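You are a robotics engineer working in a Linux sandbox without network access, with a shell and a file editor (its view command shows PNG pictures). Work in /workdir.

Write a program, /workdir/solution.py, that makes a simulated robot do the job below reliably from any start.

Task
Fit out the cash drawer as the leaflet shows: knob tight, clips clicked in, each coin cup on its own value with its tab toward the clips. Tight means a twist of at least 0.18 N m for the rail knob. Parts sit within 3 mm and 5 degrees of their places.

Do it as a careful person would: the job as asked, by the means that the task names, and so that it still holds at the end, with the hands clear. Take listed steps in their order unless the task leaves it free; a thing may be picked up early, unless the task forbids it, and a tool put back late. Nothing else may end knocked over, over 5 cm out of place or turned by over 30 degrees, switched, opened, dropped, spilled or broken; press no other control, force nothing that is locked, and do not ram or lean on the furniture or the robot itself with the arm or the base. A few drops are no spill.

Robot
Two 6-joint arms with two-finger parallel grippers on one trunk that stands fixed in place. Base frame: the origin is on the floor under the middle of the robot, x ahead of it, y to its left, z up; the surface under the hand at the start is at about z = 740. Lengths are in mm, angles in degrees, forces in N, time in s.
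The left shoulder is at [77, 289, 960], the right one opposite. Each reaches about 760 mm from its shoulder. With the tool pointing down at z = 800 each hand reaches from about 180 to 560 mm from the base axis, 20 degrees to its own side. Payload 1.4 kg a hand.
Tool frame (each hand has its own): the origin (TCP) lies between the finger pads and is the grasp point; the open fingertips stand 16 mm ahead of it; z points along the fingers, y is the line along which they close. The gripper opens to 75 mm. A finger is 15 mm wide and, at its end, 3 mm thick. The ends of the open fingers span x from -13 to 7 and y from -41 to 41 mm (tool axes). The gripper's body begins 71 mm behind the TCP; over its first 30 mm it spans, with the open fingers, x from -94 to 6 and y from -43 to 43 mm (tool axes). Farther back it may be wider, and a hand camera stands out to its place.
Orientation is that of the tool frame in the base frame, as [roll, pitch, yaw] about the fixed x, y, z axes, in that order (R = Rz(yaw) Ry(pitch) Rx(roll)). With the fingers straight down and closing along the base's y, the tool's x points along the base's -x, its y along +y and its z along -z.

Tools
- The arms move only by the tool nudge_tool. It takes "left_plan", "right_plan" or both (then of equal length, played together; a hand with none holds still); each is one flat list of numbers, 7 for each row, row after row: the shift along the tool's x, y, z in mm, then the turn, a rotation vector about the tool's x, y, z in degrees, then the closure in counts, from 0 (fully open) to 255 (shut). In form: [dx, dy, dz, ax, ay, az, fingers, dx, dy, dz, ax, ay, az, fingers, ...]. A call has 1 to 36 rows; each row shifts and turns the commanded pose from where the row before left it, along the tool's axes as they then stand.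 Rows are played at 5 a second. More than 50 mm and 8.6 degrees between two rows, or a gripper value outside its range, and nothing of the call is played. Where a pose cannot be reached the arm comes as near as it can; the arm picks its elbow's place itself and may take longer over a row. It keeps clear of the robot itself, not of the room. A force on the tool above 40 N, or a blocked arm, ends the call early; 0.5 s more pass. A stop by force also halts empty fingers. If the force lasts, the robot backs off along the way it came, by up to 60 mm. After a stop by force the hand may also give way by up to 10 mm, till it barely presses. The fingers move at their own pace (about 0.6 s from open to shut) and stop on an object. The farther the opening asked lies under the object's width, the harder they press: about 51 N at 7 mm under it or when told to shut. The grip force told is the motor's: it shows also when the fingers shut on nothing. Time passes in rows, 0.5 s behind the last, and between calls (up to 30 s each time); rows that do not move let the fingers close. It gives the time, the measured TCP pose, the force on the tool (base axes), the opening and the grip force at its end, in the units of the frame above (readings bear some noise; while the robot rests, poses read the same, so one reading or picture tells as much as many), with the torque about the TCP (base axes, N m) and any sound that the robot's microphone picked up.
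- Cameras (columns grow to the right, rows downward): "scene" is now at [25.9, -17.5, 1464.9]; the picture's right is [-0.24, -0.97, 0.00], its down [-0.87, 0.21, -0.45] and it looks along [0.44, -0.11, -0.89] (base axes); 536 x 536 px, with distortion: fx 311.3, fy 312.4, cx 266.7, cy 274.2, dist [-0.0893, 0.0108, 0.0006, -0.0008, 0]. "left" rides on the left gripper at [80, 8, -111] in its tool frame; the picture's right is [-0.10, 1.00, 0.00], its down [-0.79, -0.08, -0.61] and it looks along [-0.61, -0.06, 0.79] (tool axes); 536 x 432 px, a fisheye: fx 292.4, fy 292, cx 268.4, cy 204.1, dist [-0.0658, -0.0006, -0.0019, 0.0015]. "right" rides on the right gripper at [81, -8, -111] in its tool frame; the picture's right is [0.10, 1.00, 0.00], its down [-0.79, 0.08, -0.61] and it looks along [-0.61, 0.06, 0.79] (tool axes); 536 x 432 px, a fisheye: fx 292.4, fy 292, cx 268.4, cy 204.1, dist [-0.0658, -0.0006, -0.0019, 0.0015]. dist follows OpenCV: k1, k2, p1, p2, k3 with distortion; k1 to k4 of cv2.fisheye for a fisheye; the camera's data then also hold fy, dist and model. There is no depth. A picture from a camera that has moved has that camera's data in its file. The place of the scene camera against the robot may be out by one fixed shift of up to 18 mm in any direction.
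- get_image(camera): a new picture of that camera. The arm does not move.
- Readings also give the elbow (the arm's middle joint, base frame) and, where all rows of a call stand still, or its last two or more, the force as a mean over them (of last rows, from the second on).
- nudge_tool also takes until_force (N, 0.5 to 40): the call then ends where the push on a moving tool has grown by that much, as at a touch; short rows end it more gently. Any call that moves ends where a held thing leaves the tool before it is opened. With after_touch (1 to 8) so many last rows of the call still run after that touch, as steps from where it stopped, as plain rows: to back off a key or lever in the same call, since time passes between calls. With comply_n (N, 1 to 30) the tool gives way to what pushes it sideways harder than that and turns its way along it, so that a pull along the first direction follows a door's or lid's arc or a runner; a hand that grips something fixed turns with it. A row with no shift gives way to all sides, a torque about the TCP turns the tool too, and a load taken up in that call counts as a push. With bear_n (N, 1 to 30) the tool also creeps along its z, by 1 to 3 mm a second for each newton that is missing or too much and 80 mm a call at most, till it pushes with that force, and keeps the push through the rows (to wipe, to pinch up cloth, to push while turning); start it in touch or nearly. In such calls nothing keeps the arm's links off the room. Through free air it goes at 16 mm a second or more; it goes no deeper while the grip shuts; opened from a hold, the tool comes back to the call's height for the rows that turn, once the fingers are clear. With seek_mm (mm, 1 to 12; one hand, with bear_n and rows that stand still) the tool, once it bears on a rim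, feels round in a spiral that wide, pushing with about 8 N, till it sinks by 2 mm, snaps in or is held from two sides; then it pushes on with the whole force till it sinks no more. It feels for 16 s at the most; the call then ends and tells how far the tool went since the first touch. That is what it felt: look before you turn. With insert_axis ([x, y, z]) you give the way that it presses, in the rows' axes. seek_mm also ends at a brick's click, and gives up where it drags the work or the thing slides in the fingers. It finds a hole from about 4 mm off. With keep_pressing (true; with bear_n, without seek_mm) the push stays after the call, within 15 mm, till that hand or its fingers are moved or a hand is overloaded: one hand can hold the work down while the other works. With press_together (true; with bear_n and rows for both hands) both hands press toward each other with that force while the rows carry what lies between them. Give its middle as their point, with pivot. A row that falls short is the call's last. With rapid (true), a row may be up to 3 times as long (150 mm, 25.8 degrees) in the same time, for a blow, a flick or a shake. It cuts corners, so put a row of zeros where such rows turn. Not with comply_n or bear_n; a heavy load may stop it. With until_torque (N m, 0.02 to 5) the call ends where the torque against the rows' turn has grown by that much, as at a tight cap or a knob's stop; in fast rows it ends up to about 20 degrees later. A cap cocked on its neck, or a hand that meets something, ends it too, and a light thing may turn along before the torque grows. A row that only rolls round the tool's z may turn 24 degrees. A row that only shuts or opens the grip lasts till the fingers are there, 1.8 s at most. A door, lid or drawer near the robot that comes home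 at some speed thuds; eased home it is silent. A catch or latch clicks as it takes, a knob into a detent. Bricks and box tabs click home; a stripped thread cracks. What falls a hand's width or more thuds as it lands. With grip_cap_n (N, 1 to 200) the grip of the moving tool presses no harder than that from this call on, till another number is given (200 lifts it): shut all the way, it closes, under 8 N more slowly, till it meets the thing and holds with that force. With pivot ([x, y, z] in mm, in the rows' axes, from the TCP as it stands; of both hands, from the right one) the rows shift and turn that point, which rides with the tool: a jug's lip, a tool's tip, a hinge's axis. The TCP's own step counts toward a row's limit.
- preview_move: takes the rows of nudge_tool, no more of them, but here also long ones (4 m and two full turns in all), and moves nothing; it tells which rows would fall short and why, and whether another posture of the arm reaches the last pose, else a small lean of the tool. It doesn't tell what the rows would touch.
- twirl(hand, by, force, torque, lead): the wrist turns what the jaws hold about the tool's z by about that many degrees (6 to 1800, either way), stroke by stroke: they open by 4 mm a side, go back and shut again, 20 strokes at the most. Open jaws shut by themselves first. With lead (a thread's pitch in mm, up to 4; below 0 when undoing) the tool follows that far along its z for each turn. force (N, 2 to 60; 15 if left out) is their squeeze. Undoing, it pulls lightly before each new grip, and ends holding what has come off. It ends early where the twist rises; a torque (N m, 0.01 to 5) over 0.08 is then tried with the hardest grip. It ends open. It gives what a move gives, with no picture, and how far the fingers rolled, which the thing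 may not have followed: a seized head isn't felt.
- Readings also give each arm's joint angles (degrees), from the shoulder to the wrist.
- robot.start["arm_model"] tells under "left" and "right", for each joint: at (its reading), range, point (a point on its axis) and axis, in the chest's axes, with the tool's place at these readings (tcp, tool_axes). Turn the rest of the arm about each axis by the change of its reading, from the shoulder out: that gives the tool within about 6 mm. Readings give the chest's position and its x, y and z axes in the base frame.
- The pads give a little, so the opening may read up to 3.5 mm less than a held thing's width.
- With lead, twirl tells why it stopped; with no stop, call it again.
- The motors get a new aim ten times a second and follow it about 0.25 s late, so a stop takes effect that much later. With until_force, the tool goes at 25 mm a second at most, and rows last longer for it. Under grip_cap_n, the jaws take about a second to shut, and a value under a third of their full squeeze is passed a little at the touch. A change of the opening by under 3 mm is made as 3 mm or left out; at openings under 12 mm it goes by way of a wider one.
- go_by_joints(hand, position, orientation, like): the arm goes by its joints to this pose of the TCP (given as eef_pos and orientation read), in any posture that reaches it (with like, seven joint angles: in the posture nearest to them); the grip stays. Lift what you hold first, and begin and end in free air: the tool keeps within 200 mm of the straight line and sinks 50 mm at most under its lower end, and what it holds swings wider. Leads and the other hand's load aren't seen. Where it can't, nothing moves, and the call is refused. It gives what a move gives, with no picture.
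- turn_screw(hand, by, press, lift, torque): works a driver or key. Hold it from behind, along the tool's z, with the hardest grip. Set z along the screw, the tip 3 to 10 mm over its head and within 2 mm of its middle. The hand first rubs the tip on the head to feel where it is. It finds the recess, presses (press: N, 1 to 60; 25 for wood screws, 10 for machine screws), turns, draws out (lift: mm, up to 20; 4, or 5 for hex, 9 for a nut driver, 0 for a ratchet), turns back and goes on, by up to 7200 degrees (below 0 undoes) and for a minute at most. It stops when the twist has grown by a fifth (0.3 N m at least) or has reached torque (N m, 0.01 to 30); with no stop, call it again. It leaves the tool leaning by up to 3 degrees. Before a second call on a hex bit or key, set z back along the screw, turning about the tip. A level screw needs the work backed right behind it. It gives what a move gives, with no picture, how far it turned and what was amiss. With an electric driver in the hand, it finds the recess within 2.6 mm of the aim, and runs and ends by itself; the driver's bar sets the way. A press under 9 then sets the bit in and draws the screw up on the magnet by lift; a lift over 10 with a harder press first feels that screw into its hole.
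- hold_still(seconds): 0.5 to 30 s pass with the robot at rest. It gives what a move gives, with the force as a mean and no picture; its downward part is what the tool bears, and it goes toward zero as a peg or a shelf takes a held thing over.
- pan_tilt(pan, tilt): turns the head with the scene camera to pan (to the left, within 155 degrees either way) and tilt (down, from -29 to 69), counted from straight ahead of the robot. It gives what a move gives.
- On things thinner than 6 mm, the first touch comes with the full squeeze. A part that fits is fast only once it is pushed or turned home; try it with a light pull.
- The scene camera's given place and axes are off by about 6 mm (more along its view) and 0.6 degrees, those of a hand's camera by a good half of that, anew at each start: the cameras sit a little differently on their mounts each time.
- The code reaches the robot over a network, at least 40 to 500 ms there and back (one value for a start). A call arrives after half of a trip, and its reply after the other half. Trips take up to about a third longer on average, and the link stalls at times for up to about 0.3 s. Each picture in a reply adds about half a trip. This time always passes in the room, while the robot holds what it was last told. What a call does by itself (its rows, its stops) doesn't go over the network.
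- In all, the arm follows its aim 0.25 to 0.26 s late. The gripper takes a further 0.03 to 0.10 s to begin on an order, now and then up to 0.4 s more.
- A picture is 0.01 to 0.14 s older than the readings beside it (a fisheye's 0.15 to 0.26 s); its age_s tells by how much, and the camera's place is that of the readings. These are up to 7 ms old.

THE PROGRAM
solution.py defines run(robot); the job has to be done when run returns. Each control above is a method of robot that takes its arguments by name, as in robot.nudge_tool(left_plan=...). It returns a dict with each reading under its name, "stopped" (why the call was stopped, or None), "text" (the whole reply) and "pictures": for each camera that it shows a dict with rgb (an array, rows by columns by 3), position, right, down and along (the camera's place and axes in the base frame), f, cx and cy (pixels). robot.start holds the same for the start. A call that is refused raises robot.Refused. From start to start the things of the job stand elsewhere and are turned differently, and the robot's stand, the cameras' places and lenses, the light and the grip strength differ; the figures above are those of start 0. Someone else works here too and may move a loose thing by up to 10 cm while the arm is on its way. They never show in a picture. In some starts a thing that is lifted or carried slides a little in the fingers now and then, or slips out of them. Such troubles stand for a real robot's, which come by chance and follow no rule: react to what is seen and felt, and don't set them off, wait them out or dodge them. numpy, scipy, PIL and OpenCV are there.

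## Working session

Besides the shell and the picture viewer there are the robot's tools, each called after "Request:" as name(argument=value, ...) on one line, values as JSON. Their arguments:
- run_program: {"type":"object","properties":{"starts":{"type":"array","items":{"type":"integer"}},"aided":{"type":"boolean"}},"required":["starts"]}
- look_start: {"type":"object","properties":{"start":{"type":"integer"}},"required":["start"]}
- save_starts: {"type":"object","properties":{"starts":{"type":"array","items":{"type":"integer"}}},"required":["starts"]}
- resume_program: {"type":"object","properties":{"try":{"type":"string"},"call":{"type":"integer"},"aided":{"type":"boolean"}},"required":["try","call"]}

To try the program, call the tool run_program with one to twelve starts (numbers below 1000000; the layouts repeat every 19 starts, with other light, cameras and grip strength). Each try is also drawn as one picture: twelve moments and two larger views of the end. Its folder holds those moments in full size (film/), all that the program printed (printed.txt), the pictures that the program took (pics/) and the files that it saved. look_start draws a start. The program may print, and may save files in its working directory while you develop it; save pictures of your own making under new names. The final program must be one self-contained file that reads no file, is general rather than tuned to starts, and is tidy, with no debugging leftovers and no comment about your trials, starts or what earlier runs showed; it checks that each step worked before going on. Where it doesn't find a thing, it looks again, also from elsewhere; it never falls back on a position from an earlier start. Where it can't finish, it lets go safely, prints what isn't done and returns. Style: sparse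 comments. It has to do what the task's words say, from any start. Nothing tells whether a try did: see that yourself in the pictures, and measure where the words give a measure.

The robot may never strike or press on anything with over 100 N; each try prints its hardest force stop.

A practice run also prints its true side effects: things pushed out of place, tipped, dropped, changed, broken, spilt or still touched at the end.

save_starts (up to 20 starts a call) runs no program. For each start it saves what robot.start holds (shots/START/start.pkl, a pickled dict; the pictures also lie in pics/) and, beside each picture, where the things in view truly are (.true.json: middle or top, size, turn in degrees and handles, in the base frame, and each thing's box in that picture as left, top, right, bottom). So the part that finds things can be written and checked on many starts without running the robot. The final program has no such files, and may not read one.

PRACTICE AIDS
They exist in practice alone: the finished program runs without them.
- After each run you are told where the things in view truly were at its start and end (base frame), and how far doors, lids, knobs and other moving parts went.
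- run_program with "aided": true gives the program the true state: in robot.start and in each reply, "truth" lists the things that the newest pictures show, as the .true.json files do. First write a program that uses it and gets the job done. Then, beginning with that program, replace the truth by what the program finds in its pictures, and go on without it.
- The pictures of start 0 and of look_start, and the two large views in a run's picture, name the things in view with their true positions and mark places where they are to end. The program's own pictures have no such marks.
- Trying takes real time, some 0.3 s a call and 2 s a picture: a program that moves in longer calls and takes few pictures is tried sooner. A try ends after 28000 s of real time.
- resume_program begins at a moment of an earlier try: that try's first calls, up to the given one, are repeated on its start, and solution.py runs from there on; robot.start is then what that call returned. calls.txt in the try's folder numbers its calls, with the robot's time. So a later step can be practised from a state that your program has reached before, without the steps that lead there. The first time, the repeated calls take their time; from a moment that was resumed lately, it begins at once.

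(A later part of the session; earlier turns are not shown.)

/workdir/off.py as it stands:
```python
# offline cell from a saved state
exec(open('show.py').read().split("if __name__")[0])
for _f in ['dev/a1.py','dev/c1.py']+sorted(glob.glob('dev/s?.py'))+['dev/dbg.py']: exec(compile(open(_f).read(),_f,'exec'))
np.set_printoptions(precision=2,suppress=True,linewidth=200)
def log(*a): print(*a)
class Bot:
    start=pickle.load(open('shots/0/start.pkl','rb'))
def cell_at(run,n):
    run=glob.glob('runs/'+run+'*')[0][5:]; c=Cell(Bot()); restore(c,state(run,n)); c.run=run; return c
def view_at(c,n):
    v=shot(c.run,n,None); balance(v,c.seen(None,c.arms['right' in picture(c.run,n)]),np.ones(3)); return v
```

```bash
cd /workdir && cat dev/s3.py dev/c1.py dev/main.py
```

```text
def sits(cell, view, arm, thing, goal):
    """Updates the thing from a picture, and tells whether it is at its goal."""
    part, others = thing.part, cell.seen(thing, arm)
    there = Sighting(view, part, goal, others, spread((1.2, 1.2, 0.8), (0.7, 0.7, 1.5)))
    free = track(view, part, there.T, others)
    best = free if free.score > there.score + 0.08 else there
    far, turn = difference(part, best.T, goal)
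    log("sits", thing.name, there, free, far, turn)  #D
    thing.T, thing.sure = best.T, best.score > 0.5
    return thing.sure and far < (5 if part is KNOB else 2.7) and turn < 4.5


def fit(cell, thing, goals, seat, fees=0.0, tries=8):
    """Brings the thing to one of the goals, and tells whether it is seen to sit there."""
    shunned, fumbles, blanks = [], 0, 0
    for _ in range(tries):
        arm, leg = cell.holder(thing), None
        try:
            if blanks > 1 or not arm and not cell.find(thing):
                break
            planner = Planner(cell, thing, goals, fees, shunned)
            if arm and fumbles > 1:
                leg, fumbles = planner.plan(arm, True), 0
            leg = leg or planner.plan(arm)
            log("PLAN", thing.name, leg)  #D
            if not leg:
                thing.sure, blanks = False, blanks + (not arm)
                if arm:
                    put_away(cell, arm)
                continue
            if not arm:
                fumbles = 0
                if not take(cell, thing, leg.take):
                    continue
            if leg.meeting is not None:
                hand_over(cell, leg)
            arm = leg.put.arm
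            rest = (seat if leg.final else set_down)(Guide(cell, arm, leg.put.T))
            let_go(arm, leg.put.gap, leg.put.way)
            view, goal = arm.look(), leg.put.T if rest is None else rest
            if leg.final and (sits(cell, view, arm, thing, goal) or thing.fast):
                thing.T, thing.sure, thing.done = goal, True, True
                return True
            thing.sure = cell.spot(view, arm, thing, 1)
        except Trouble as trouble:
            log("TROUBLE", thing.name, trouble)  #D
            fumbles += 1 + ("force on the tool" in str(trouble))
            if leg and not arm:
                shunned.append(leg.take.W)
            if leg and leg.meeting is not None:
                shunned.append(leg.meeting)
    if arm := cell.holder(thing):
        put_away(cell, arm)
    return False


def fit_dividers(cell):
    for divider in sorted(cell.dividers, key=lambda t: t.centre[1] if t.sure else 1e4):
        taken = [round(t.T[1, 3]) for t in cell.dividers if t.done]
        slots = [y for y in (-75, 0, 75) if y not in taken]
        if not divider.done:
            fit(cell, divider, [pose((39.6, slots[0], FLOOR), rz(a)) for a in (0, 180)], seat_divider)
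    return all(t.done for t in cell.dividers)


def fit_rail(cell):
    return cell.rail.done or fit(cell, cell.rail, [pose((RAIL_X, 0, LEDGE + up), rz(-90)) for up in (0, 4.3)], seat_rail, (0, 0.8))


def fit_knob(cell):
    knob, shunned = cell.knob, []
    for _ in range(4):
        if not knob.fast and (knob.done or fit(cell, knob, [pose((RAIL_X, 0, RAIL_TOP), rz(a)) for a in range(0, 360, 15)], seat_knob)):
            try:
                tighten(cell, shunned)
                knob.fast = True
            except Trouble as trouble:
                log("TROUBLE", trouble)  #D
                knob.done = knob.sure
    return knob.fast


def fit_clips(cell):
    """Clips behind the rail go first, while the way over it is free. Those from the holder go to the farthest socket first,
    so that a nearer one can serve as a stop, but they leave the farthest ones to clips that lie about."""
    def order(clip):
        return (3, 0) if clip.T is None else (1 if clip.at_home else 0 if clip.centre[0] > 150 else 2, clip.centre[1])

    for choosy in (True, False):
        for clip in sorted(cell.clips, key=order):
            if not clip.done:
                sockets = [T[1, 3] for T in cell.free_sockets(clip)]
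                if choosy and clip.at_home:
                    strays = sum(not t.done and order(t)[0] > 1 for t in cell.clips)
                    sockets = [sockets[max(0, len(sockets) - 1 - strays)]]
                fit(cell, clip, [pose((RAIL_X, y, RAIL_TOP)) for y in sockets], seat_clip, np.subtract(sockets, sockets[-1]) / 50)
            if clip.done and not clip.fast:
                press_clip(cell, clip)
    return all(t.done and t.fast for t in cell.clips)


def check(cell):
    """Looks at each fitted part once more, and again from another side at one that seems amiss."""
    doubtful = [thing for thing in cell.things if thing.done]
    for target in ((-70, -75, 20), (50, -75, 30), (-70, 75, 20), (50, 75, 30)):
        arm, view = cell.look_at(target, ranges=(115, 150))
        for thing in [t for t in doubtful if np.linalg.norm(t.centre - target) < 110]:
            goal = thing.T
            if sits(cell, view, arm, thing, goal):
                doubtful.remove(thing)
            thing.T, thing.sure = goal, True
    for thing in doubtful:
        goal, past, thing.done = thing.T, [], False
        while not thing.done and len(past) < 2:
            thing.T = goal
            arm, view = cell.look_at(thing.centre, None, past, thing=thing)
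            past.append(view.T[:3, 3])
            thing.done = sits(cell, view, arm, thing, goal) or thing.fast


def fit_cups(cell):
    for x, paints in CUP_ROWS:
        for paint, y in list(zip(paints, COLUMNS))[::-1] * 2:
            if not cell.cups[paint].done:
                fit(cell, cell.cups[paint], [pose((x, y, FLOOR))], seat_cup)
    check(cell)
    return all(cup.done for cup in cell.cups.values())


def attempt(step, *arguments):
    try:
        return step(*arguments)
    except Exception as trouble:
        print("%s: %s" % (step.__name__, trouble))
        log("TROUBLE", step.__name__, trouble, "" if isinstance(trouble, Trouble) else "CRASH " + traceback.format_exc())  #D


def leave(cell):
    """Lets go of whatever is still held and takes the hands away."""
    for arm in cell.arms:
        if arm.held:
            attempt(put_away, cell, arm)
    for arm in cell.arms * 2:
        if arm.posture and not arm.parked:
            attempt(arm.park)


SURE = 0.55
USUAL = {"divider": (-85, 255, 0), "rail": (0, 400, 0), "knob": (-60, 345, 0), "clip": (180, 200, 0), "cup": (0, -330, 0)}
SWEEP = np.array([(x, y, 0) for x in (-110, 175) for y in (-470, -280, -90, 90, 280, 470)], float)


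class Cell:
    """The robot and what it knows of the station."""

    def __init__(self, robot):
        self.robot, self.arms, self.clicks = robot, [], 0
        self.arms = [Arm(self, "left"), Arm(self, "right")]
        self.fixed, self.trunk, self.scene, self.scene_gain = [(BOARD, HERE), (DRAWER, HERE)], None, None, np.ones(3)
        self.dividers = [Thing(DIVIDER, "divider") for _ in range(3)]
        self.rail, self.knob = Thing(RAIL, "rail"), Thing(KNOB, "knob")
        self.clips = [Thing(CLIP, "clip") for _ in range(4)]
        self.cups = {paint: Thing(part, paint + " cup") for paint, part in CUPS.items()}
        self.things = self.dividers + [self.rail, self.knob] + self.clips + list(self.cups.values())

    def call(self, name, **arguments):
        try:
            reply = getattr(self.robot, name)(**arguments)
        except self.robot.Refused as refusal:
            raise Trouble(refusal) from None
        self.clicks += any("heard" in line and ("snap" in line or "click" in line) for line in reply["text"].splitlines())
        for arm in self.arms if "left_eef_pos" in reply else ():
            arm.read(reply)
        return reply

    def other(self, arm):
        return self.arms[arm is self.arms[0]]

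    def holder(self, thing):
        return next((arm for arm in self.arms if arm.held is thing), None)

    def lying(self, but=None):
        return [t for t in self.things if t is not but and t.T is not None and not self.holder(t)]

    def standing(self, but=None):
        """All but the hands and what they hold."""
        return self.fixed + [self.trunk] + [t.body for t in self.lying(but)]

    def obstacles(self, arm):
        other = self.other(arm)
        return self.standing() + other.bodies(other.W)

    def seen(self, but, arm=None):
        """What a camera can expect to see."""
        bodies = self.fixed + [(DECK, self.trunk[1])] + [t.body for t in self.lying(but) if t.sure]
        for each in self.arms if arm else ():
            if each is arm or not each.parked:
                bodies.append((make_hand(round(each.gap)), each.W))
            if each.held not in (None, but):
                bodies.append((each.held.part.model, each.W @ each.grip))
        return bodies

    def free_sockets(self, but=None):
        return [T for T in SOCKETS if all(gap_between(T, t.T)[0] > 15 for t in self.lying(but) if t.part is CLIP)]

    def relief(self, but=None):
        return Relief([(BOARD, HERE), (DRAWER, HERE)] + [t.body for t in self.lying(but) if t.done])

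    def begin(self):
        for arm in self.arms:
            count = math.ceil(np.abs(arm.rest - arm.q).max() / 5) + 1
            arm.play([forward(arm.side, arm.q + (arm.rest - arm.q) * (i + 1) / count) for i in range(count)])
        for pan, tilt in ((0, 60), (-12, 54), (12, 66)):
            self.call("pan_tilt", pan=pan, tilt=tilt)
            view = View(self.call("get_image", camera="scene")["pictures"]["scene"])
            fit = find_station(view, 754)
            log("station", fit.T[:3, 3], fit.support)  #D
            if fit.support > 0.3:
                break
        else:
            raise Trouble("the drawer is not in sight")
        station = pose((*fit.T[:2, 3], 754), rz(heading(fit.T[:3, 0])))
        self.trunk, self.scene_pose = (TRUNK, inv(station)), inv(fit.T)
        for arm in self.arms:
            arm.posture = Posture(arm.side, station)
        self.overview(view)
        leaflet = find_leaflet(self.scene, self.fixed)
        self.fixed.append((LEAFLET, pose((210, 0, TABLE)) if leaflet is None else leaflet))
        for arm in self.arms:
            self.warm_up(arm)
            if arm.side > 0:
                self.check_stock(arm)
        for cup in self.cups.values():
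            self.glimpse(cup)
        for thing in self.things[::-1]:
            self.find(thing, True)

    def overview(self, view=None):
        if view is None:
            for arm in self.arms:
                arm.park()
            view = View(self.call("get_image", camera="scene")["pictures"]["scene"])
        view.T = self.scene_pose @ view.T
        fit = Fit([(view, [t.body for t in self.lying() if t.sure])], self.fixed[:2], np.zeros(3), spread((4, 4, 1), (0.2, 0.2, 1)))
        view.T = inv(fit.move) @ view.T
        self.scene, self.scene_gain = view, balance(view, self.seen(None), self.scene_gain)

    def viewpoint(self, target, arms, past, side, ranges, thing):
        """An arm and a pose from which its camera has a near and open view of the target, unlike the past ones."""
        found = []
        for arm in arms or self.arms:
            other = self.other(arm)
            ahead, busy = heading(target - apply(arm.posture.base, arm.posture.foot)), other.held is not None
            poses = [pose(target - R @ (28, 0, far), R) for far in ((130, 170, 220) if busy else ranges)
                     for yaw in range(-120, 121, 30) for pitch in (-15, 0, 12, 25, 38) for roll in (0, 20, -20, 35, -35)
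                     for R in [hand_down(ahead + yaw, pitch, roll)]]
            poses = np.array([shifted(W, Z * max(0, 100 - W[2, 3])) for W in poses])
            eyes = (poses @ arm.mount)[:, :3, 3]
            far = np.linalg.norm(eyes - target, axis=1)
            costs = strain(arm, poses) + far / 70 + (5 if busy else 3) * (1 - (eyes - target) @ side / far)
            costs += sum(2 * np.exp(-np.linalg.norm(eyes - eye, axis=1) / 70) for eye in past) + 1.0 * (not other.parked)
            around = target + np.array([(0, 0, 0), (14, 0, 0), (-14, 0, 0), (0, 14, 0), (0, -14, 0)])
            if thing:
                around = np.vstack([around] + [apply(thing.T, hull.mean(0)) for hull in thing.part.hulls[:2]] * 2)
            for k in np.argsort(costs)[:120 if busy else 70]:
                hand = arm.bodies(poses[k], 75)
                if np.isfinite(costs[k]) and clearance(hand, self.standing(), 20) >= 20 and (
                        not busy or clearance(hand, other.bodies(other.W), 50) >= 50):
                    depths = np.linalg.norm(around - eyes[k], axis=1)
                    bodies = self.seen(thing, arm if busy else None) + [(make_hand(75), poses[k])]
                    hidden = cast(bodies, eyes[k], (around - eyes[k]) / depths[:, None])[0] < depths - (20 if thing else 45)
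                    found.append((costs[k] + 3 * hidden.mean(), arm, poses[k]))
        if not found:
            raise Trouble("no place to look from")
        return min(found, key=lambda f: f[0])[1:]

    def look_at(self, target, arms=None, past=(), marks=None, side=Z, ranges=(85, 115, 160), thing=None):
        arm, W = self.viewpoint(np.array(target, float), arms, past, side, ranges, thing)
        if not self.other(arm).held:
            self.other(arm).park()
        arm.travel(W, 75)
        return arm, arm.look(marks)

    def warm_up(self, arm):
        """Learns where the camera sits on the hand and where the hand truly is."""
        self.other(arm).park()
        arm.travel(pose((-95, 330 * arm.side, 135), hand_down(35 * arm.side, -8)), 75)
        good = 0
        for gap in (75, 30, 55, 15):
            if good < 2:
                arm.play([arm.aim], [gap])
                good += arm.calibrate()
        past = []
        for target in ((-60, 150, 20), (40, 230, 20), (0, 100, 20), (-60, 260, 0)):
            if len(past) < 1 or np.linalg.norm(arm.posture.root[:3]) > 6 and not view.placed:
                view = self.look_at(np.multiply(target, (1, arm.side, 1)), [arm], past)[1]
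                past.append(view.T[:3, 3])
        if not view.placed:
            raise Trouble("the %s hand's camera can't make out the drawer" % arm.name)

    def check_stock(self, arm):
        """Looks for the parts that come in holders."""
        stock = [(part.model, T) for part, homes in HOMES.items() for T in homes]
        for target in ((-70, 290, 15), (90, 290, 25)):
            view = self.look_at(target, [arm], (), self.fixed[:2] + stock)[1]
            for part, homes in HOMES.items():
                for home in homes:
                    self.check_home(view, arm, part, home)
        for thing in [self.knob] + self.clips:
            if not thing.sure and not self.spot(view, arm, thing) and thing.part is CLIP:
                break

    def check_home(self, view, arm, part, home):
        alike = [t for t in self.things if t.part is part]
        if all(t.sure for t in alike) or any(t.sure and difference(part, t.T, home)[0] < 10 for t in alike):
            return
        others = self.seen(None, arm) + [(p.model, T) for p, homes in HOMES.items() for T in homes if T is not home]
        sighting = Sighting(view, part, home, others, spread((1.5, 1, 0.5), (0.7, 0.7, 1)))
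        log("home", part.kind, home[:3, 3], sighting)  #D
        if sighting.score > SURE:
            thing = next(t for t in alike if not t.sure)
            thing.T, thing.sure = sighting.T, True

    def spot(self, view, arm, thing, doubt=0):
        """Updates a thing from a hand's picture and tells whether it was seen. The more doubt, the more poses are tried."""
        def stayed(sighting):
            return thing.sure and max(difference(part, sighting.T, thing.T)) < 6

        part, others, relief = thing.part, self.seen(thing, arm), self.relief(thing)
        found = []
        if thing.T is not None:
            found = [grounded(view, track(view, part, thing.T, others), others, relief)]
            log("track", thing.name, found[0])  #D
            if found[0].share < 0.6 and not doubt:
                return False
            if stayed(found[0]) and found[0].fit.seen > 150:
                found[0].score = max(found[0].score, found[0].fit.support + 0.08)
        if not (found and thing.sure) or found[0].score < (0.8 if doubt else 0.65):
            twins = [t.T for t in self.lying(thing) if t.part is part]
            new = detect(view, part, others, relief, None if thing.T is None else thing.centre, 160, doubt > 1)
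            found += [s for s in new if all(difference(part, s.T, T)[0] > 12 for T in twins)][:1]
            log("detect", thing.name, *found)  #D
        if part is DIVIDER and found and found[0].score < 0.85:
            homes = [aligned(part, T, found[0].T) for T in HOMES[part] if abs(T[1, 3] - found[0].T[1, 3]) < 8]
            found += [Sighting(view, part, T, others, spread((1.5, 1, 0.3), (0.7, 0.5, 1))) for T in homes]
        trust = 0.2 if thing.sure and thing.at_home and found[0].score > 0.45 else 0.07
        best = max(found, key=lambda s: s.rank + trust * stayed(s) - 0.3 * max(0, 0.6 - s.share), default=None)
        if best and best.score > SURE - 0.12 * stayed(best):
            thing.sure = best.fit.seen > 35 or stayed(best)
            thing.note(best.T)
            return thing.sure
        if not best or best.score < 0.35:
            thing.sure = False
        return False

    def review(self, view, arm, thing, doubt=1):
        """Updates the thing and the loose things around it. Tells whether the thing was seen."""
        seen = self.spot(view, arm, thing, doubt)
        for other in self.lying(thing):
            if not other.done and view.inside(view.project(other.centre), 30):
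                if np.linalg.norm(other.centre - thing.centre) < (115 if other.sure else 170):
                    self.spot(view, arm, other)
        return seen

    def glimpse(self, thing):
        """Takes the rough place of a thing from the scene camera's last picture."""
        others = self.fixed + [(DECK, self.trunk[1])] + [t.body for t in self.lying(thing)]
        found = detect(self.scene, thing.part, others, self.relief(thing))[:1]
        log("glimpse", thing.name, *found)  #D
        thing.note(found[0].T if found and found[0].score > 0.3 else None)

    def approach(self, thing):
        """Looks at where the thing is believed to be, from a second side if need be."""
        past = []
        while thing.T is not None and len(past) < 2:
            try:
                arm, view = self.look_at(thing.centre, None, past, thing=thing)
            except Trouble:
                break
            past.append(view.T[:3, 3])
            if self.review(view, arm, thing, len(past)):
                return True
        return False

    def find(self, thing, fresh=False):
        """Tells whether the thing's pose is known, after a search with all cameras if need be."""
        last = np.array(USUAL[thing.part.kind]) if thing.T is None else thing.centre
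        if thing.sure or self.approach(thing):
            return True
        if not fresh:
            self.overview()
        self.glimpse(thing)
        if self.approach(thing):
            return True
        for target in sorted(SWEEP, key=lambda p: np.linalg.norm(p - last)):
            try:
                arm, view = self.look_at(target, ranges=(150, 190))
            except Trouble:
                continue
            for found in detect(view, thing.part, self.seen(thing, arm), self.relief(thing))[:2]:
                log("sweep", thing.name, found)  #D
                thing.note(found.T)
                thing.sure = found.score > 0.7 and found.fit.seen > 100
                if thing.sure or found.score > 0.4 and self.approach(thing):
                    return True
        thing.note(None)
        return False


def run(robot):
    cell = Cell(robot)
    try:
        if not resumed(cell):  #D
            cell.begin()  #U
        for step in (fit_dividers, fit_rail, fit_knob, fit_clips, fit_cups):
            if not any(attempt(step, cell) for _ in range(3)):
                break
            log("=====", step.__name__)  #D
    except Trouble as trouble:
        print("Stopped:", trouble)
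    finally:
        leave(cell)
    undone = [t.name for t in cell.things if not (t.done and (t.fast or t.part not in (KNOB, CLIP)))]
    print("Not done: " + ", ".join(undone) if undone else "The drawer is fitted out.")
```

```bash
cd /workdir && cat dev/k2.py dev/dbg.py && cat dev/e14.py
```

```text
class Posture:
    """Kalman filter for where a hand truly is in the station's frame, given its joint readings.

    State: joint offsets (6), sag of the pitch joints (3), shift and turn of the arm's foot (6),
    of the tool (6), and a rest that holds only near the present pose (6)."""

    SPREAD = np.repeat((0.9, 3.0, 0.3, 11.0, 0.8, 1.2, 0.3, 0.7, 0.15), 3)

    def __init__(self, side, station):
        self.side, self.frame, self.foot = side, inv(station), np.array([60.0, 300.0 * side, 960.0])
        self.state, self.cov, self.last = np.zeros(27), np.diag(self.SPREAD ** 2), None
        self.state[6:9], self.state[13] = (0.3, 0.5, 1.0), -1.0
        self.settle()

    def settle(self):
        self.base, self.tool = self.frame @ twist(self.state[9:15], self.foot), twist(self.state[15:21], np.zeros(3))
        self.from_base, self.from_tool = inv(self.base), inv(self.tool)
        self.rest_turn = rot(self.state[24:27])

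    def bend(self, q, T):
        a, b, c = np.radians((q[..., 0], q[..., 1], q[..., 1] + q[..., 2] - 90))
        weight = T[..., :2, 3] - 110 * T[..., :2, 2] - self.foot[:2]
        lever = weight[..., 0] * np.cos(a) + weight[..., 1] * np.sin(a) - 20
        forearm = lever - UPPER * np.sin(b)
        hand = forearm - FORE * np.cos(c) - FORE_RISE * np.sin(c)
        bend = self.state[:6] + 0 * q
        bend[..., 1:4] += self.state[6:9] * np.stack([lever, forearm, hand], -1) / 300
        return bend

    def true(self, q):
        T = self.base @ forward(self.side, q + self.bend(q, forward(self.side, q))) @ self.tool
        return pose(T[:3, 3] + self.state[21:24], self.rest_turn @ T[:3, :3])

    def joints(self, W):
        """Joint readings at which the hand is truly at W, one pose or an array of them."""
        W = shifted(W, -self.state[21:24])
        W[..., :3, :3] = self.rest_turn.T @ W[..., :3, :3]
        T = self.from_base @ W @ self.from_tool
        q = inverse(self.side, T)
        return q - self.bend(q, T)

    def foresee(self, q):
        """The hand's pose at q, its change with the state, and the root of its covariance."""
        if self.last is not None:
            keep = math.exp(-np.abs(q - self.last).sum() / 60)
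            self.state[21:] *= keep
            self.cov[21:] *= keep
            self.cov[:, 21:] *= keep
            self.cov[21:, 21:] += np.diag(self.SPREAD[21:] ** 2 * (1.05 - keep ** 2))
        self.last, state, H = q, self.state, []
        for step in np.vstack([np.eye(27) * 0.01, np.zeros(27)]):
            self.state = state + step
            self.settle()
            H.append(self.true(q))
        W = H.pop()
        self.H = np.array([np.r_[T[:3, 3] - W[:3, 3], rotvec(T[:3, :3] @ W[:3, :3].T)] for T in H]).T / 0.01
        self.root = np.linalg.cholesky(self.H @ self.cov @ self.H.T)
        return W

    def learn(self, z, information):
        """z: the hand's error in units of the root; information: its inverse covariance, the prior's included."""
        gain = self.cov @ self.H.T @ np.linalg.inv(self.root).T
        self.state = self.state + gain @ z
        self.cov = self.cov - gain @ (np.eye(6) - np.linalg.inv(information)) @ gain.T
        self.settle()

    def doubt(self, shift, turn):
        """Allows for a station that may have slid."""
        self.cov[9:15, 9:15] += np.diag((shift, shift, 0.2, 0.02, 0.02, turn)) ** 2


import os, pickle, traceback
np.set_printoptions(precision=1, suppress=True, linewidth=200)
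CLOCK = {"t": 0.0, "n": 0}


def log(*items):
    print("%.0f #%d" % (CLOCK["t"], CLOCK["n"]), *items, file=open("log.txt", "a"))


def brief(T):
    return "%s r%s" % (T[:3, 3], rotvec(T[:3, :3]))


Sighting.__str__ = lambda s: "<%.2f sup%.2f n%d col%.2f bl%.2f sh%.2f %s>" % (s.score, s.fit.support, s.fit.seen, s.colour, s.blotchy, s.share, brief(s.T))
Hold.__str__ = lambda h: "<%s c%.2f tilt%.0f tip%s y%s gap%.0f>" % (h.arm.name, h.cost, np.degrees(np.arccos(-h.W[2, 2])), apply(inv(h.T) @ h.W, (0, 0, 16)), (inv(h.T) @ h.W)[:3, 1], h.gap)
Leg.__str__ = lambda l: "%s -> %s %s%s%s" % (l.take, l.put, "ROUGH " * bool(l.take.rough), "PASS " * (l.meeting is not None), "goal" if l.final else "STOP") + brief(l.put.T)
_call, _look = Cell.call, Arm.look


def state_of(cell):
    return dict(things=[(t.T, t.sure, t.done, t.fast) for t in cell.things], leaflet=[T for _, T in cell.fixed[2:]], trunk=cell.trunk and cell.trunk[1],
                scene_pose=getattr(cell, "scene_pose", None), scene_gain=cell.scene_gain,
                arms=[({k: v for k, v in vars(a).items() if k not in ("cell", "posture", "held")}, a.posture and dict(vars(a.posture)),
                       a.held and cell.things.index(a.held)) for a in cell.arms])


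def restore(cell, s):
    for t, v in zip(cell.things, s["things"]):
        t.T, t.sure, t.done, t.fast = (*v, False)[:4]
    cell.fixed += [(LEAFLET, T) for T in s["leaflet"]]
    cell.trunk, cell.scene_pose, cell.scene_gain = (TRUNK, s["trunk"]), s["scene_pose"], s["scene_gain"]
    for a, (v, p, h) in zip(cell.arms, s["arms"]):
        vars(a).update(v)
        a.posture = Posture(a.side, HERE)
        vars(a.posture).update(p)
        a.held = None if h is None else cell.things[h]


def call(cell, name, **arguments):
    os.makedirs("state", exist_ok=True)
    pickle.dump(state_of(cell), open("state/%d.pkl" % CLOCK["n"], "wb"))
    reply = _call(cell, name, **arguments)
    CLOCK["t"], CLOCK["n"] = reply.get("time_s", CLOCK["t"]), CLOCK["n"] + 1
    cell.reply = reply
    for line in reply["text"].split("\n"):
        if "sound" in line or "heard" in line:
            log("SOUND", line)
    return reply


Cell.call = call


def resumed(cell):
    if cell.robot.start["time_s"] == 0:
        return False
    folder, n = open("/workdir/resume.txt").read().split()
    restore(cell, pickle.load(open("/workdir/runs/%s/state/%s.pkl" % (folder, n), "rb")))
    CLOCK["n"] = int(n)
    for a in cell.arms:
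        a.read(cell.robot.start)
    return True


_init = Cell.__init__


def init(cell, robot):
    if robot.start["time_s"] > 0:
        robot.start["pictures"] = pickle.load(open("/workdir/shots/0/start.pkl", "rb"))["pictures"]
    _init(cell, robot)


Cell.__init__ = init


def truth(cell, word):
    o = inv(cell.trunk[1])[:3, 3]
    o = np.array([round((o[0] - 25 + 4) / 50) * 50 + 25, round((o[1] - 10) / 50) * 50 + 10, 754])
    return [(np.array(t["centre"]) - o, {k: v for k, v in t.items() if k not in ("centre", "name", "box", "size")}) for t in cell.reply.get("truth", []) if word in t["name"]]


def probe(cell, arm, tag):
    view = arm.picture()
    W = arm.W
    view.T = W @ arm.mount
    marks = cell.fixed[:2] + [t.body for t in cell.things if t.done and t.part is not KNOB]
    others = [(make_hand(round(arm.gap)), W), cell.knob.body]
    root = spread((5, 5, 5), (2, 2, 2))
    f = Fit([(view, others)], marks, W[:3, 3], root, starts=10)
    log(tag, "q", arm.q, "like", np.array(arm.told["like"]), "W", W[:3, 3], "true-model", -(root @ f.z), "sup %.2f" % f.support, "aim-read", arm.aim[:3, 3] - arm.reading[:3, 3], "F", arm.force, "M", arm.torque * 10, "gap", arm.gap)


def run(robot):
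    cell = Cell(robot)
    resumed(cell)
    arm, stroke = best_stroke(cell, [])
    path = [shifted(W, Z * 5.5) for W in stroke]
    arm.trim = np.zeros(6)
    probe(cell, arm, "start")
    arm.play([arm.aim], [0])
    probe(cell, arm, "closed")
    for k in (4, 8, 12, 16, 19):
        arm.play([arm.order(W) for W in path[k - 3:k + 1]])
        probe(cell, arm, "grip %d" % k)
    arm.play([arm.aim], [44])
    probe(cell, arm, "open")
    for k in (16, 12, 8, 4, 0):
        arm.play([arm.order(W) for W in path[k:k + 4][::-1]])
        probe(cell, arm, "back %d" % k)
```

```bash
cd /workdir && ./tr.sh 039 && python dv.py 039 && cat q1.py lg.sh tr.sh dv.py
```

```text
== runs/039_start22 774 #537 plans 18 none 0 slid 0
    1x TROUBLE divider it sticks in the slots  #54
== runs/039_start25 824 #513 plans 20 none 0 slid 0
    2x TROUBLE divider it is not in sight  #37 #41
== runs/039_start26 827 #587 plans 19 none 0 slid 2
== runs/039_start27 892 #537 plans 19 none 0 slid 2
== runs/039_start28 773 #507 plans 18 none 0 slid 2
    1x STOP right stopped in row 1 (right hand): the force on the tool passed its limit at 43 N   #279
== runs/039_start29 1017 #649 plans 26 none 1 slid 1
    2x TROUBLE the fingers missed it  #212 #229
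    1x TROUBLE it is not on the stud  #233
    1x PLAN clip None  #339
    1x TROUBLE clip the fingers missed it  #349
    1x TROUBLE clip the other hand can't make it out  #439
== runs/039_start30 806 #504 plans 18 none 0 slid 0
== runs/039_start31 751 #500 plans 18 none 0 slid 1
== runs/039_start32 822 #483 plans 17 none 0 slid 1
== runs/039_start35 728 #500 plans 20 none 0 slid 0
    1x STOP right ["right hand out of reach, approached as far as the arm can: row 2 (row 2: the arm would meet the r  #308
    1x TROUBLE blue cup it found no way there; nothing moved  #309
    1x STOP right ["right hand out of reach, approached as far as the arm can: row 1 (row 1: the arm would meet the r  #457
== runs/039_start36 700 #473 plans 17 none 0 slid 0
== runs/039_start37 747 #485 plans 17 none 0 slid 0
039_start22 r38: x0.2 n5 ! | r37: x0.3 n6 | l22: x-0.2 n1 | l8: x0.8 n1
039_start25 r15: ! | r15: ! | r8: x0.1 n1 | l0: x0.3 n1 | l0: x0.4 n1
039_start26 l45: x0.8 n1 | l30: x0.1 n1 | l22: x-0.8 n1
039_start27 r22: x0.6 n4 | l38: x-0.2 n2 | l15: x0.8 n1
039_start28 r8: x-0.0 n5 | r15: x0.8 n4 | l22: x0.2 n1
039_start29 l15: x-0.2 n1 | l8: x0.4 n1 | l0: x1.0 n1
039_start30 l22: x1.5 n4 | l15: x0.2 n1 | l8: x0.6 n1
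039_start31 l8: x0.3 n1 | l0: x1.0 n1 | l0: x1.2 n1
039_start32 r8: x0.7 n5 | r8: x0.7 n1 | l8: x0.3 n1
039_start35 r15: x0.5 n5 | l0: x1.0 n1 | l0: x-0.3 n1
039_start36 l8: x1.0 n2 | l0: x0.7 n1 | l0: x0.8 n1
039_start37 r15: x1.3 n1 | l8: x0.8 n1 | l8: x0.2 n1
exec(open('off.py').read())
import sys
run=sys.argv[1]; a_i=int(sys.argv[2])
for n in map(int,sys.argv[3:]):
    c=cell_at(run,n); a=c.arms[a_i]
    print(n,'W',a.W[:3,3].round(1),'q',np.round(a.q),'aimq',np.round(inverse(a.side,a.aim)),'miss',(a.aim[:3,3]-a.reading[:3,3]).round(1),'F',a.force,'gap',a.gap)
#!/bin/bash
# lg.sh <run_start> from to [pattern] [width]
awk -v a=$2 -v b=$3 '{n=substr($2,2)+0} n>=a && n<=b' runs/$1/log.txt | grep -E "${4:-.}" | cut -c1-${5:-190}
#!/bin/bash
# tr.sh <run number>: troubles of each start
for d in $(ls -d runs/$1_start* | sort -t t -k3 -n); do echo "== $d $(tail -1 $d/log.txt | cut -d' ' -f1,2) plans $(grep -c PLAN $d/log.txt) none $(grep -c 'PLAN.*None' $d/log.txt) slid $(grep -c SLID $d/log.txt)"; grep -E "TROUBLE|STOP (left|right)|PLAN.*None|SOUND" $d/log.txt | grep -v -E "torque grew|heard: snap$" | sed -E 's/\(the readings.*//' | awk '{k=$0; sub(/^[0-9]+ #[0-9]+ /,"",k); if(!(k in c)){o[++n]=k}; c[k]++; if(c[k]<=4) at[k]=at[k] " " $2} END{for(i=1;i<=n;i++) print "   ", c[o[i]] "x", substr(o[i],1,110), at[o[i]]}'; done
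import re,glob,sys
for run in sys.argv[1:]:
  for d in sorted(glob.glob(f'runs/{run}_start*'),key=lambda s:int(s.split('start')[1])):
    out=[];cur=None
    for l in open(d+'/log.txt'):
        if 'PLAN' in l:
            if 'divider' not in l: break
            m=re.search(r'-> <(\w)\w+ c[\d.]+ tilt(\d+)',l); cur=[m[1]+m[2]+':'] if m else ['-']; out.append(cur); nf=0
        m=re.search(r'go (\S+) \[(.*?)\] is \[(.*?)\] F \[(.*?)\]',l)
        if m and cur:
            h=float(m[1]); o=[float(v) for v in m[3].split()]; F=[float(v) for v in m[4].split()]
            if h in (32.0,27.0): cur.append('(%.1f %.1f %.0f F%.0f)'%(*o,sum(f*f for f in F)**.5))
            if h in (27.6,):
                nf+=1
                if nf==1: cur.append('x%.1f'%o[0]); cur.append('n1')
                else: cur[-1]='n%d'%nf
        if 'TROUBLE' in l and cur: cur.append('!')
    print(d[5:],' | '.join(' '.join(c) for c in out)[:330])
```

```bash
cd /workdir && for s in 22 28 32 35; do echo == $s; ./lg.sh 039_start$s 20 70 " go |side|held" 170 | head -24; done
```

```text
== 22
75 #38 held <0.92 sup0.76 n146 col0.96 bl0.14 sh0.96 [ 34.9 -76.2  70.3] r[-0.1  4.4 -0.4]> change [ 0.1  0.1 -0. ] [-0.1 -0.  -0.1]
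80 #40 side <0.79 sup0.79 n106 col0.55 bl0.07 sh0.85 [ 34.6 -76.3  70.5] r[-0.   4.2 -0.5]> change [0.1 0.  0.1] [ 0.1 -0.4  0. ]
81 #41 go 50.0 [-6.5  0.   4.5  0. ] is [-6.2 -2.5 52.9] F [2.  0.8 2.9] M [-0.6  0.6 -0.6] gap 2.9
81 #42 held <0.87 sup0.70 n146 col0.95 bl0.15 sh0.96 [ 34.  -76.6  61.1] r[ 0.   4.4 -0.5]> change [0.1 0.  0.1] [0.1 0.1 0. ]
82 #43 go 43.0 [-6.5  0.   4.5  0. ] is [-6.9  0.6 41.1] F [-2.  -1.9  1.3] M [-0.4  0.4  0. ] gap 2.9
84 #44 go 32.7 [-6.5  0.   4.5  0. ] is [-7.8  1.1 31.8] F [ 0.1 -0.7  2. ] M [-0.5  0.  -0.1] gap 2.9
84 #45 go 28.0 [-6.5  0.   4.5  0. ] is [-8.2  0.9 26.6] F [0.7 1.  2. ] M [0.  0.6 0. ] gap 2.9
87 #46 go 28.0 [ 5.2 -2.1  4.5  0. ] is [ 0.2 -2.  23.7] F [-6.7 -2.5  0.7] M [ 0. -1. -1.] gap 2.9
88 #47 go 27.6 [ 5.2 -0.4  2.5  0. ] is [ 0.2  0.1 29.6] F [-1.5 -0.9 11.4] M [-1.3  8.   0.3] gap 2.9
90 #48 go 27.6 [ 5.2 -0.8  2.5  0.4] is [ 0.7 -1.1 29.1] F [-2.9 -1.  13.7] M [-1.1  8.1  0. ] gap 2.9
91 #49 go 27.6 [ 5.2  0.2  2.5 -0.5] is [ 0.8  0.1 28.8] F [-0.8  0.7 12.3] M [-1.4  8.1  0.4] gap 2.9
92 #50 go 27.6 [ 5.2  0.6  2.5 -0.9] is [ 0.7  0.2 28.4] F [-8.7 -4.  13. ] M [-0.4  7.4  0. ] gap 2.9
94 #51 go 27.6 [ 5.2  1.   2.5 -1.3] is [ 0.3  0.8 26.2] F [-1.  -0.4  3.9] M [-0.6  3.6  0.4] gap 2.9
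95 #52 go 19.0 [ 3.2  1.   0.  -1.3] is [ 0.8  1.7 19.9] F [ 0.7 -0.8 11.5] M [-0.7  9.4  1.9] gap 2.9
96 #53 go 8.0 [ 3.2  1.   0.  -1.3] is [ 1.3 -0.5 15.8] F [-12.   -3.9  29.5] M [-0.8  7.8  0.8] gap 2.9
97 #54 go 5.0 [ 3.2  1.   0.  -1.3] is [ 0.8 -0.6 13.8] F [-11.2  -2.   30.1] M [-2.1  8.6  1.5] gap 2.9
99 #56 held <0.61 sup0.40 n142 col0.92 bl0.18 sh0.97 [ 28.8 -75.8  65.8] r[0.4 5.  0.1]> change [-0.   0.2  0.3] [ 0.2  0.4 -0.1]
100 #58 side <0.65 sup0.73 n88 col0.38 bl0.08 sh0.84 [ 23.7 -76.3  69.2] r[-0.3 12.   0.3]> change [-5.1 -0.3  3.1] [-0.1  7.4  0. ]
102 #59 go 50.0 [-6.5  0.   4.5  0. ] is [-11.3  -0.5  46.5] F [ 6.5  3.  -2.1] M [0.3 1.4 0. ] gap 2.9
102 #60 held <0.86 sup0.65 n139 col0.98 bl0.13 sh0.98 [ 29.5 -76.3  55.3] r[-0.2  5.4 -0. ]> change [0.  0.  0.5] [-0.   0.3  0. ]
103 #61 go 43.0 [-6.5  0.   4.5  0. ] is [-6.   0.3 44.6] F [-1.3 -0.8  1.1] M [0.1 0.1 0.1] gap 2.9
104 #62 go 32.7 [-6.5  0.   4.5  0. ] is [-5.7 -0.2 36.3] F [-4.3 -1.9  7.5] M [ 0.3 -0.4 -0.1] gap 2.9
106 #63 go 32.7 [-6.5  0.9  4.5  0. ] is [-4.5 -0.8 36.7] F [-8.4 -2.7  8.2] M [-0.4 -0.3 -0.5] gap 2.9
107 #64 go 32.7 [-6.5  1.8  4.5  0. ] is [-4.9 -0.3 36.6] F [-4.6 -1.8  8.9] M [-0.1 -0.3 -0.1] gap 2.9
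== 28
101 #42 held <0.74 sup0.87 n107 col0.86 bl0.43 sh0.81 [ 34.2 -76.3  67.4] r[-0.6  3.7 -0.4]> change [ 0.  -0.  -0.1] [-0.1 -0.1 -0.1]
106 #44 side <0.97 sup0.76 n112 col0.95 bl0.07 sh0.88 [ 33.2 -76.3  65.5] r[-0.4  4.  -0.4]> change [-0.7 -0.1 -2.1] [ 0.  -0.2 -0.1]
107 #45 go 50.0 [-6.5  0.   4.5  0. ] is [-5.5 -1.7 51.3] F [-0.3  0.1  1.6] M [-0.4 -0.1  0.2] gap 3.2
107 #46 held <0.74 sup0.88 n107 col0.84 bl0.42 sh0.81 [ 35.  -76.3  60.1] r[-0.7  3.9 -0.5]> change [ 0.3 -0.1  0.1] [-0.2  0.  -0. ]
108 #47 go 43.0 [-6.5  0.   4.5  0. ] is [-6.4  0.3 43.8] F [-0.3  0.6  2.2] M [-0.6  0.1 -0.4] gap 3.2
110 #48 go 32.7 [-6.5  0.   4.5  0. ] is [-6.5  1.3 31.1] F [-0.2 -0.3  0.4] M [-0.2  0.4  0.1] gap 3.2
111 #49 go 28.0 [-6.5  0.   4.5  0. ] is [-6.4  1.5 27.6] F [-1.8  0.5  0.9] M [-0.1  0.3 -0.2] gap 3.2
113 #50 go 28.0 [ 3.4 -2.7  4.5  0. ] is [-5.5 -1.  25.6] F [-8.6 -0.3  0.3] M [-0.2  0.1 -0.3] gap 3.2
114 #51 go 28.0 [ 3.4 -4.9  4.5  0. ] is [-5.5 -2.1 25.5] F [-5.1  1.2  1.3] M [-0.5 -0.1  0.2] gap 3.2
114 #52 go 28.0 [ 3.4 -7.1  4.5  0. ] is [ 0.4 -3.5 26. ] F [-0.3  1.   0.5] M [-0.1  0.1 -0.2] gap 3.2
116 #53 go 27.6 [ 3.4 -0.7  2.5  0. ] is [-0.   0.2 32.4] F [3.7 0.6 9.7] M [0.4 4.4 0.4] gap 3.2
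117 #54 go 27.6 [ 3.4 -1.1  2.5  0.4] is [ 0.  -0.  32.4] F [ 0.8 -0.1 10. ] M [0.5 3.8 0.3] gap 3.2
119 #55 go 27.6 [ 3.4 -1.6  2.5  0.8] is [-0.  -0.4 32.2] F [ 2.3 -0.1  9.5] M [ 0.   4.  -0.1] gap 3.2
120 #56 go 27.6 [ 3.4 -0.6  2.5 -0.1] is [ 0.4 -0.2 32.4] F [-2.  -0.4  8.3] M [0.2 3.  0.3] gap 3.2
121 #57 go 27.6 [ 3.4 -0.   2.5 -0.6] is [ 0.4  2.  29. ] F [ 0.1 -0.5  1.8] M [0.5 0.5 0.6] gap 3.2
122 #58 go 19.0 [ 1.4 -0.   0.  -0.6] is [ 1.   2.2 16.3] F [ 8.6  1.4 -1.6] M [0.1 0.2 0.5] gap 3.2
123 #59 go 8.0 [ 1.4 -0.   0.  -0.6] is [0.5 1.6 8. ] F [-0.3  0.8  2.7] M [0.3 0.5 0.3] gap 3.2
124 #60 go -3.0 [ 1.4 -0.   0.  -0.6] is [-0.2  1.7  0.1] F [ 0.4 -0.1 10.9] M [ 0.1 -6.8  0.5] gap 3.2
== 32
85 #36 held <0.56 sup0.73 n111 col0.79 bl0.49 sh0.90 [ 33.2 -77.1  69.1] r[-0.5  4.5 -0.3]> change [-0.1 -0.1 -0. ] [ 0.1 -0.1  0.1]
90 #38 side <0.89 sup0.78 n111 col0.77 bl0.08 sh0.89 [ 34.5 -76.8  64.7] r[-0.2  3.9 -0.4]> change [ 1.4 -0.  -4.2] [-0.  -0.5 -0.1]
92 #39 go 50.0 [-6.5  0.   4.5  0. ] is [-6.4 -2.  51.3] F [-4.  -1.9 -0.1] M [-0.2 -0.4 -0.1] gap 3.0
92 #40 held <0.54 sup0.69 n108 col0.80 bl0.50 sh0.93 [ 33.8 -76.9  60.6] r[-0.7  4.1 -0.3]> change [ 0.1 -0.   0.1] [-0.2  0.  -0.1]
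94 #41 go 43.0 [-6.5  0.   4.5  0. ] is [-6.6  0.1 42.7] F [-2.8 -1.   1.1] M [-0.2  0.  -0.6] gap 3.0
95 #42 go 32.7 [-6.5  0.   4.5  0. ] is [-6.8  0.2 32.9] F [ 1.2 -0.4  0.8] M [0.2 0.4 0.1] gap 3.0
96 #43 go 28.0 [-6.5  0.   4.5  0. ] is [-6.4  1.2 28. ] F [ 1.2 -1.1  2.4] M [-0.4  0.4  0.1] gap 3.0
98 #44 go 28.0 [ 3.4 -2.4  4.5  0. ] is [-0.9 -1.9 26.9] F [-5.5 -1.5 -0.3] M [ 0.1  0.8 -0.5] gap 3.0
100 #45 go 27.6 [ 3.4 -0.4  2.5  0. ] is [ 0.7  0.3 32.2] F [4.3 1.6 9.6] M [-0.9  4.9  0.7] gap 3.0
102 #46 go 27.6 [ 3.4 -0.9  2.5  0.4] is [ 0.6  0.1 31.9] F [ 3.5 -0.6  8.4] M [-1.1  4.8  0.5] gap 3.0
103 #47 go 27.6 [ 3.4 -1.2  2.5  0.8] is [ 1.  -0.4 31.9] F [4.6 1.1 9.8] M [-1.1  5.2 -0.1] gap 3.0
105 #48 go 27.6 [ 3.4 -1.7  2.5  1.2] is [ 1.2 -2.8 31.8] F [-0.8 -0.9  8.4] M [-0.9  3.5 -0.6] gap 3.0
106 #49 go 27.6 [ 3.4  0.2  2.5 -0.5] is [ 1.   1.5 29.5] F [-0.1  0.   1.9] M [0.1 0.7 0. ] gap 3.0
107 #50 go 19.0 [ 1.4  0.2  0.  -0.5] is [ 0.7  1.5 17.3] F [ 5.8  1.3 -2.1] M [ 0.1  0.8 -0.3] gap 3.0
109 #51 go 8.0 [ 1.4  0.2  0.  -0.5] is [1.  1.5 8.4] F [-0.3 -0.4  2.2] M [0.3 0.5 0.2] gap 3.0
110 #52 go -3.0 [ 1.4  0.2  0.  -0.5] is [0.7 1.1 0. ] F [-1.1  0.2  7.8] M [-0.1 -4.8 -0.3] gap 3.0
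135 #63 held <0.34 sup0.79 n102 col0.71 bl0.81 sh0.88 [34.4 -1.1 67.5] r[  -6.1   -0.3 -179.9]> change [0. 0. 0.] [0. 0. 0.]
139 #65 side <0.96 sup0.77 n102 col0.96 bl0.10 sh0.84 [33.2 -1.2 66.5] r[  -5.8   -0.7 -179.8]> change [ 2.2  0.1 -0.8] [ 0.1  0.3 -0.1]
141 #66 go 50.0 [-6.5  0.   4.5  0. ] is [-5.5 -0.4 52.3] F [ 0.5 -0.1  1.6] M [-0.5  0.1 -0.2] gap 3.0
141 #67 held <0.34 sup0.76 n103 col0.70 bl0.77 sh0.88 [33.9 -0.4 61.6] r[  -6.6   -0.  -179.8]> change [0. 0. 0.] [0. 0. 0.]
143 #68 go 43.0 [-6.5  0.   4.5  0. ] is [-6.4 -0.4 42.7] F [-0.8 -1.5  2.5] M [-0.7  0.   0.7] gap 3.0
145 #69 go 32.7 [-6.5  0.   4.5  0. ] is [-7.   0.1 32. ] F [3.9 1.8 1.1] M [-0.3  0.   0. ] gap 3.0
146 #70 go 28.0 [-6.5  0.   4.5  0. ] is [-6.9  0.3 28.2] F [-2.9 -0.5  1.5] M [-0.4  0.5  0.1] gap 3.0
== 35
76 #42 held <0.93 sup0.90 n104 col0.92 bl0.25 sh0.83 [ 34.8 -75.4  67.2] r[-0.6  3.9 -0.6]> change [-0.  -0.  -0.1] [-0.1 -0.1 -0.2]
80 #44 side <0.91 sup0.80 n119 col0.78 bl0.07 sh0.94 [ 32.6 -75.4  67.7] r[-0.6  4.5 -0.5]> change [-1.9 -0.1  0.2] [-0.1  0.2 -0. ]
81 #45 go 50.0 [-6.5  0.   4.5  0. ] is [-5.8 -0.2 50.5] F [-0.4  0.2  1. ] M [-0.5  0.1 -0.3] gap 3.1
81 #46 held <0.90 sup0.89 n106 col0.90 bl0.26 sh0.83 [ 34.3 -74.9  59.3] r[-0.5  4.  -0.3]> change [ 0.3 -0.1  0.1] [-0.1 -0.  -0. ]
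82 #47 go 43.0 [-6.5  0.   4.5  0. ] is [-7.2 -0.3 43.3] F [ 0.  -0.3  2.3] M [-0.5 -0.2 -0.5] gap 3.1
83 #48 go 32.7 [-6.5  0.   4.5  0. ] is [-6.7  0.  32.2] F [-0.9  0.3  2.2] M [-0.5  0.2 -0.7] gap 3.1
84 #49 go 28.0 [-6.5  0.   4.5  0. ] is [-6.6  0.3 27.4] F [2.4 2.5 0.5] M [-1.3  0.2  0.6] gap 3.1
86 #50 go 28.0 [ 3.6 -1.5  4.5  0. ] is [ 0.9 -1.4 26.7] F [-4.8 -1.2  0.2] M [-0.1 -0.2 -0.5] gap 3.1
88 #51 go 27.6 [ 3.6 -0.3  2.5  0. ] is [ 0.5  0.4 31.3] F [1.8 0.1 8.8] M [-0.8  5.5  0.1] gap 3.1
89 #52 go 27.6 [ 3.6 -0.7  2.5  0.4] is [ 0.9 -0.  30.8] F [-0.1 -0.1  7.4] M [0.  3.  0.1] gap 3.1
90 #53 go 27.6 [ 3.6 -1.1  2.5  0.7] is [ 1.2 -0.9 31. ] F [1.  0.4 5.2] M [-0.4  3.6 -0.1] gap 3.1
92 #54 go 27.6 [ 3.6  0.2  2.5 -0.4] is [ 1.4  0.5 30.9] F [ 0.2 -0.2  4.2] M [-0.3  2.4  0. ] gap 3.1
93 #55 go 27.6 [ 3.6  0.6  2.5 -0.8] is [ 0.6  1.9 27.9] F [-0.7 -1.9  1.5] M [-0.4  1.   0.7] gap 3.1
94 #56 go 19.0 [ 1.6  0.6  0.  -0.8] is [ 0.6  2.2 18.2] F [ 2.9  1.  -0.8] M [-0.1  0.7  0.6] gap 3.1
95 #57 go 8.0 [ 1.6  0.6  0.  -0.8] is [0.4 2.  9.2] F [-0.1 -0.5  3.3] M [ 0.3 -1.1  0.5] gap 3.1
96 #58 go -3.0 [ 1.6  0.6  0.  -0.8] is [ 0.7  1.6 -0. ] F [-1.5 -1.  10.1] M [-0.4 -5.2 -0.2] gap 3.1
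112 #69 held <0.61 sup0.93 n102 col0.76 bl0.60 sh0.83 [32.5  3.9 62.3] r[ 1.1  4.3 -0.1]> change [-0.1 -0.  -0. ] [ 0.2 -0.   0.1]
```

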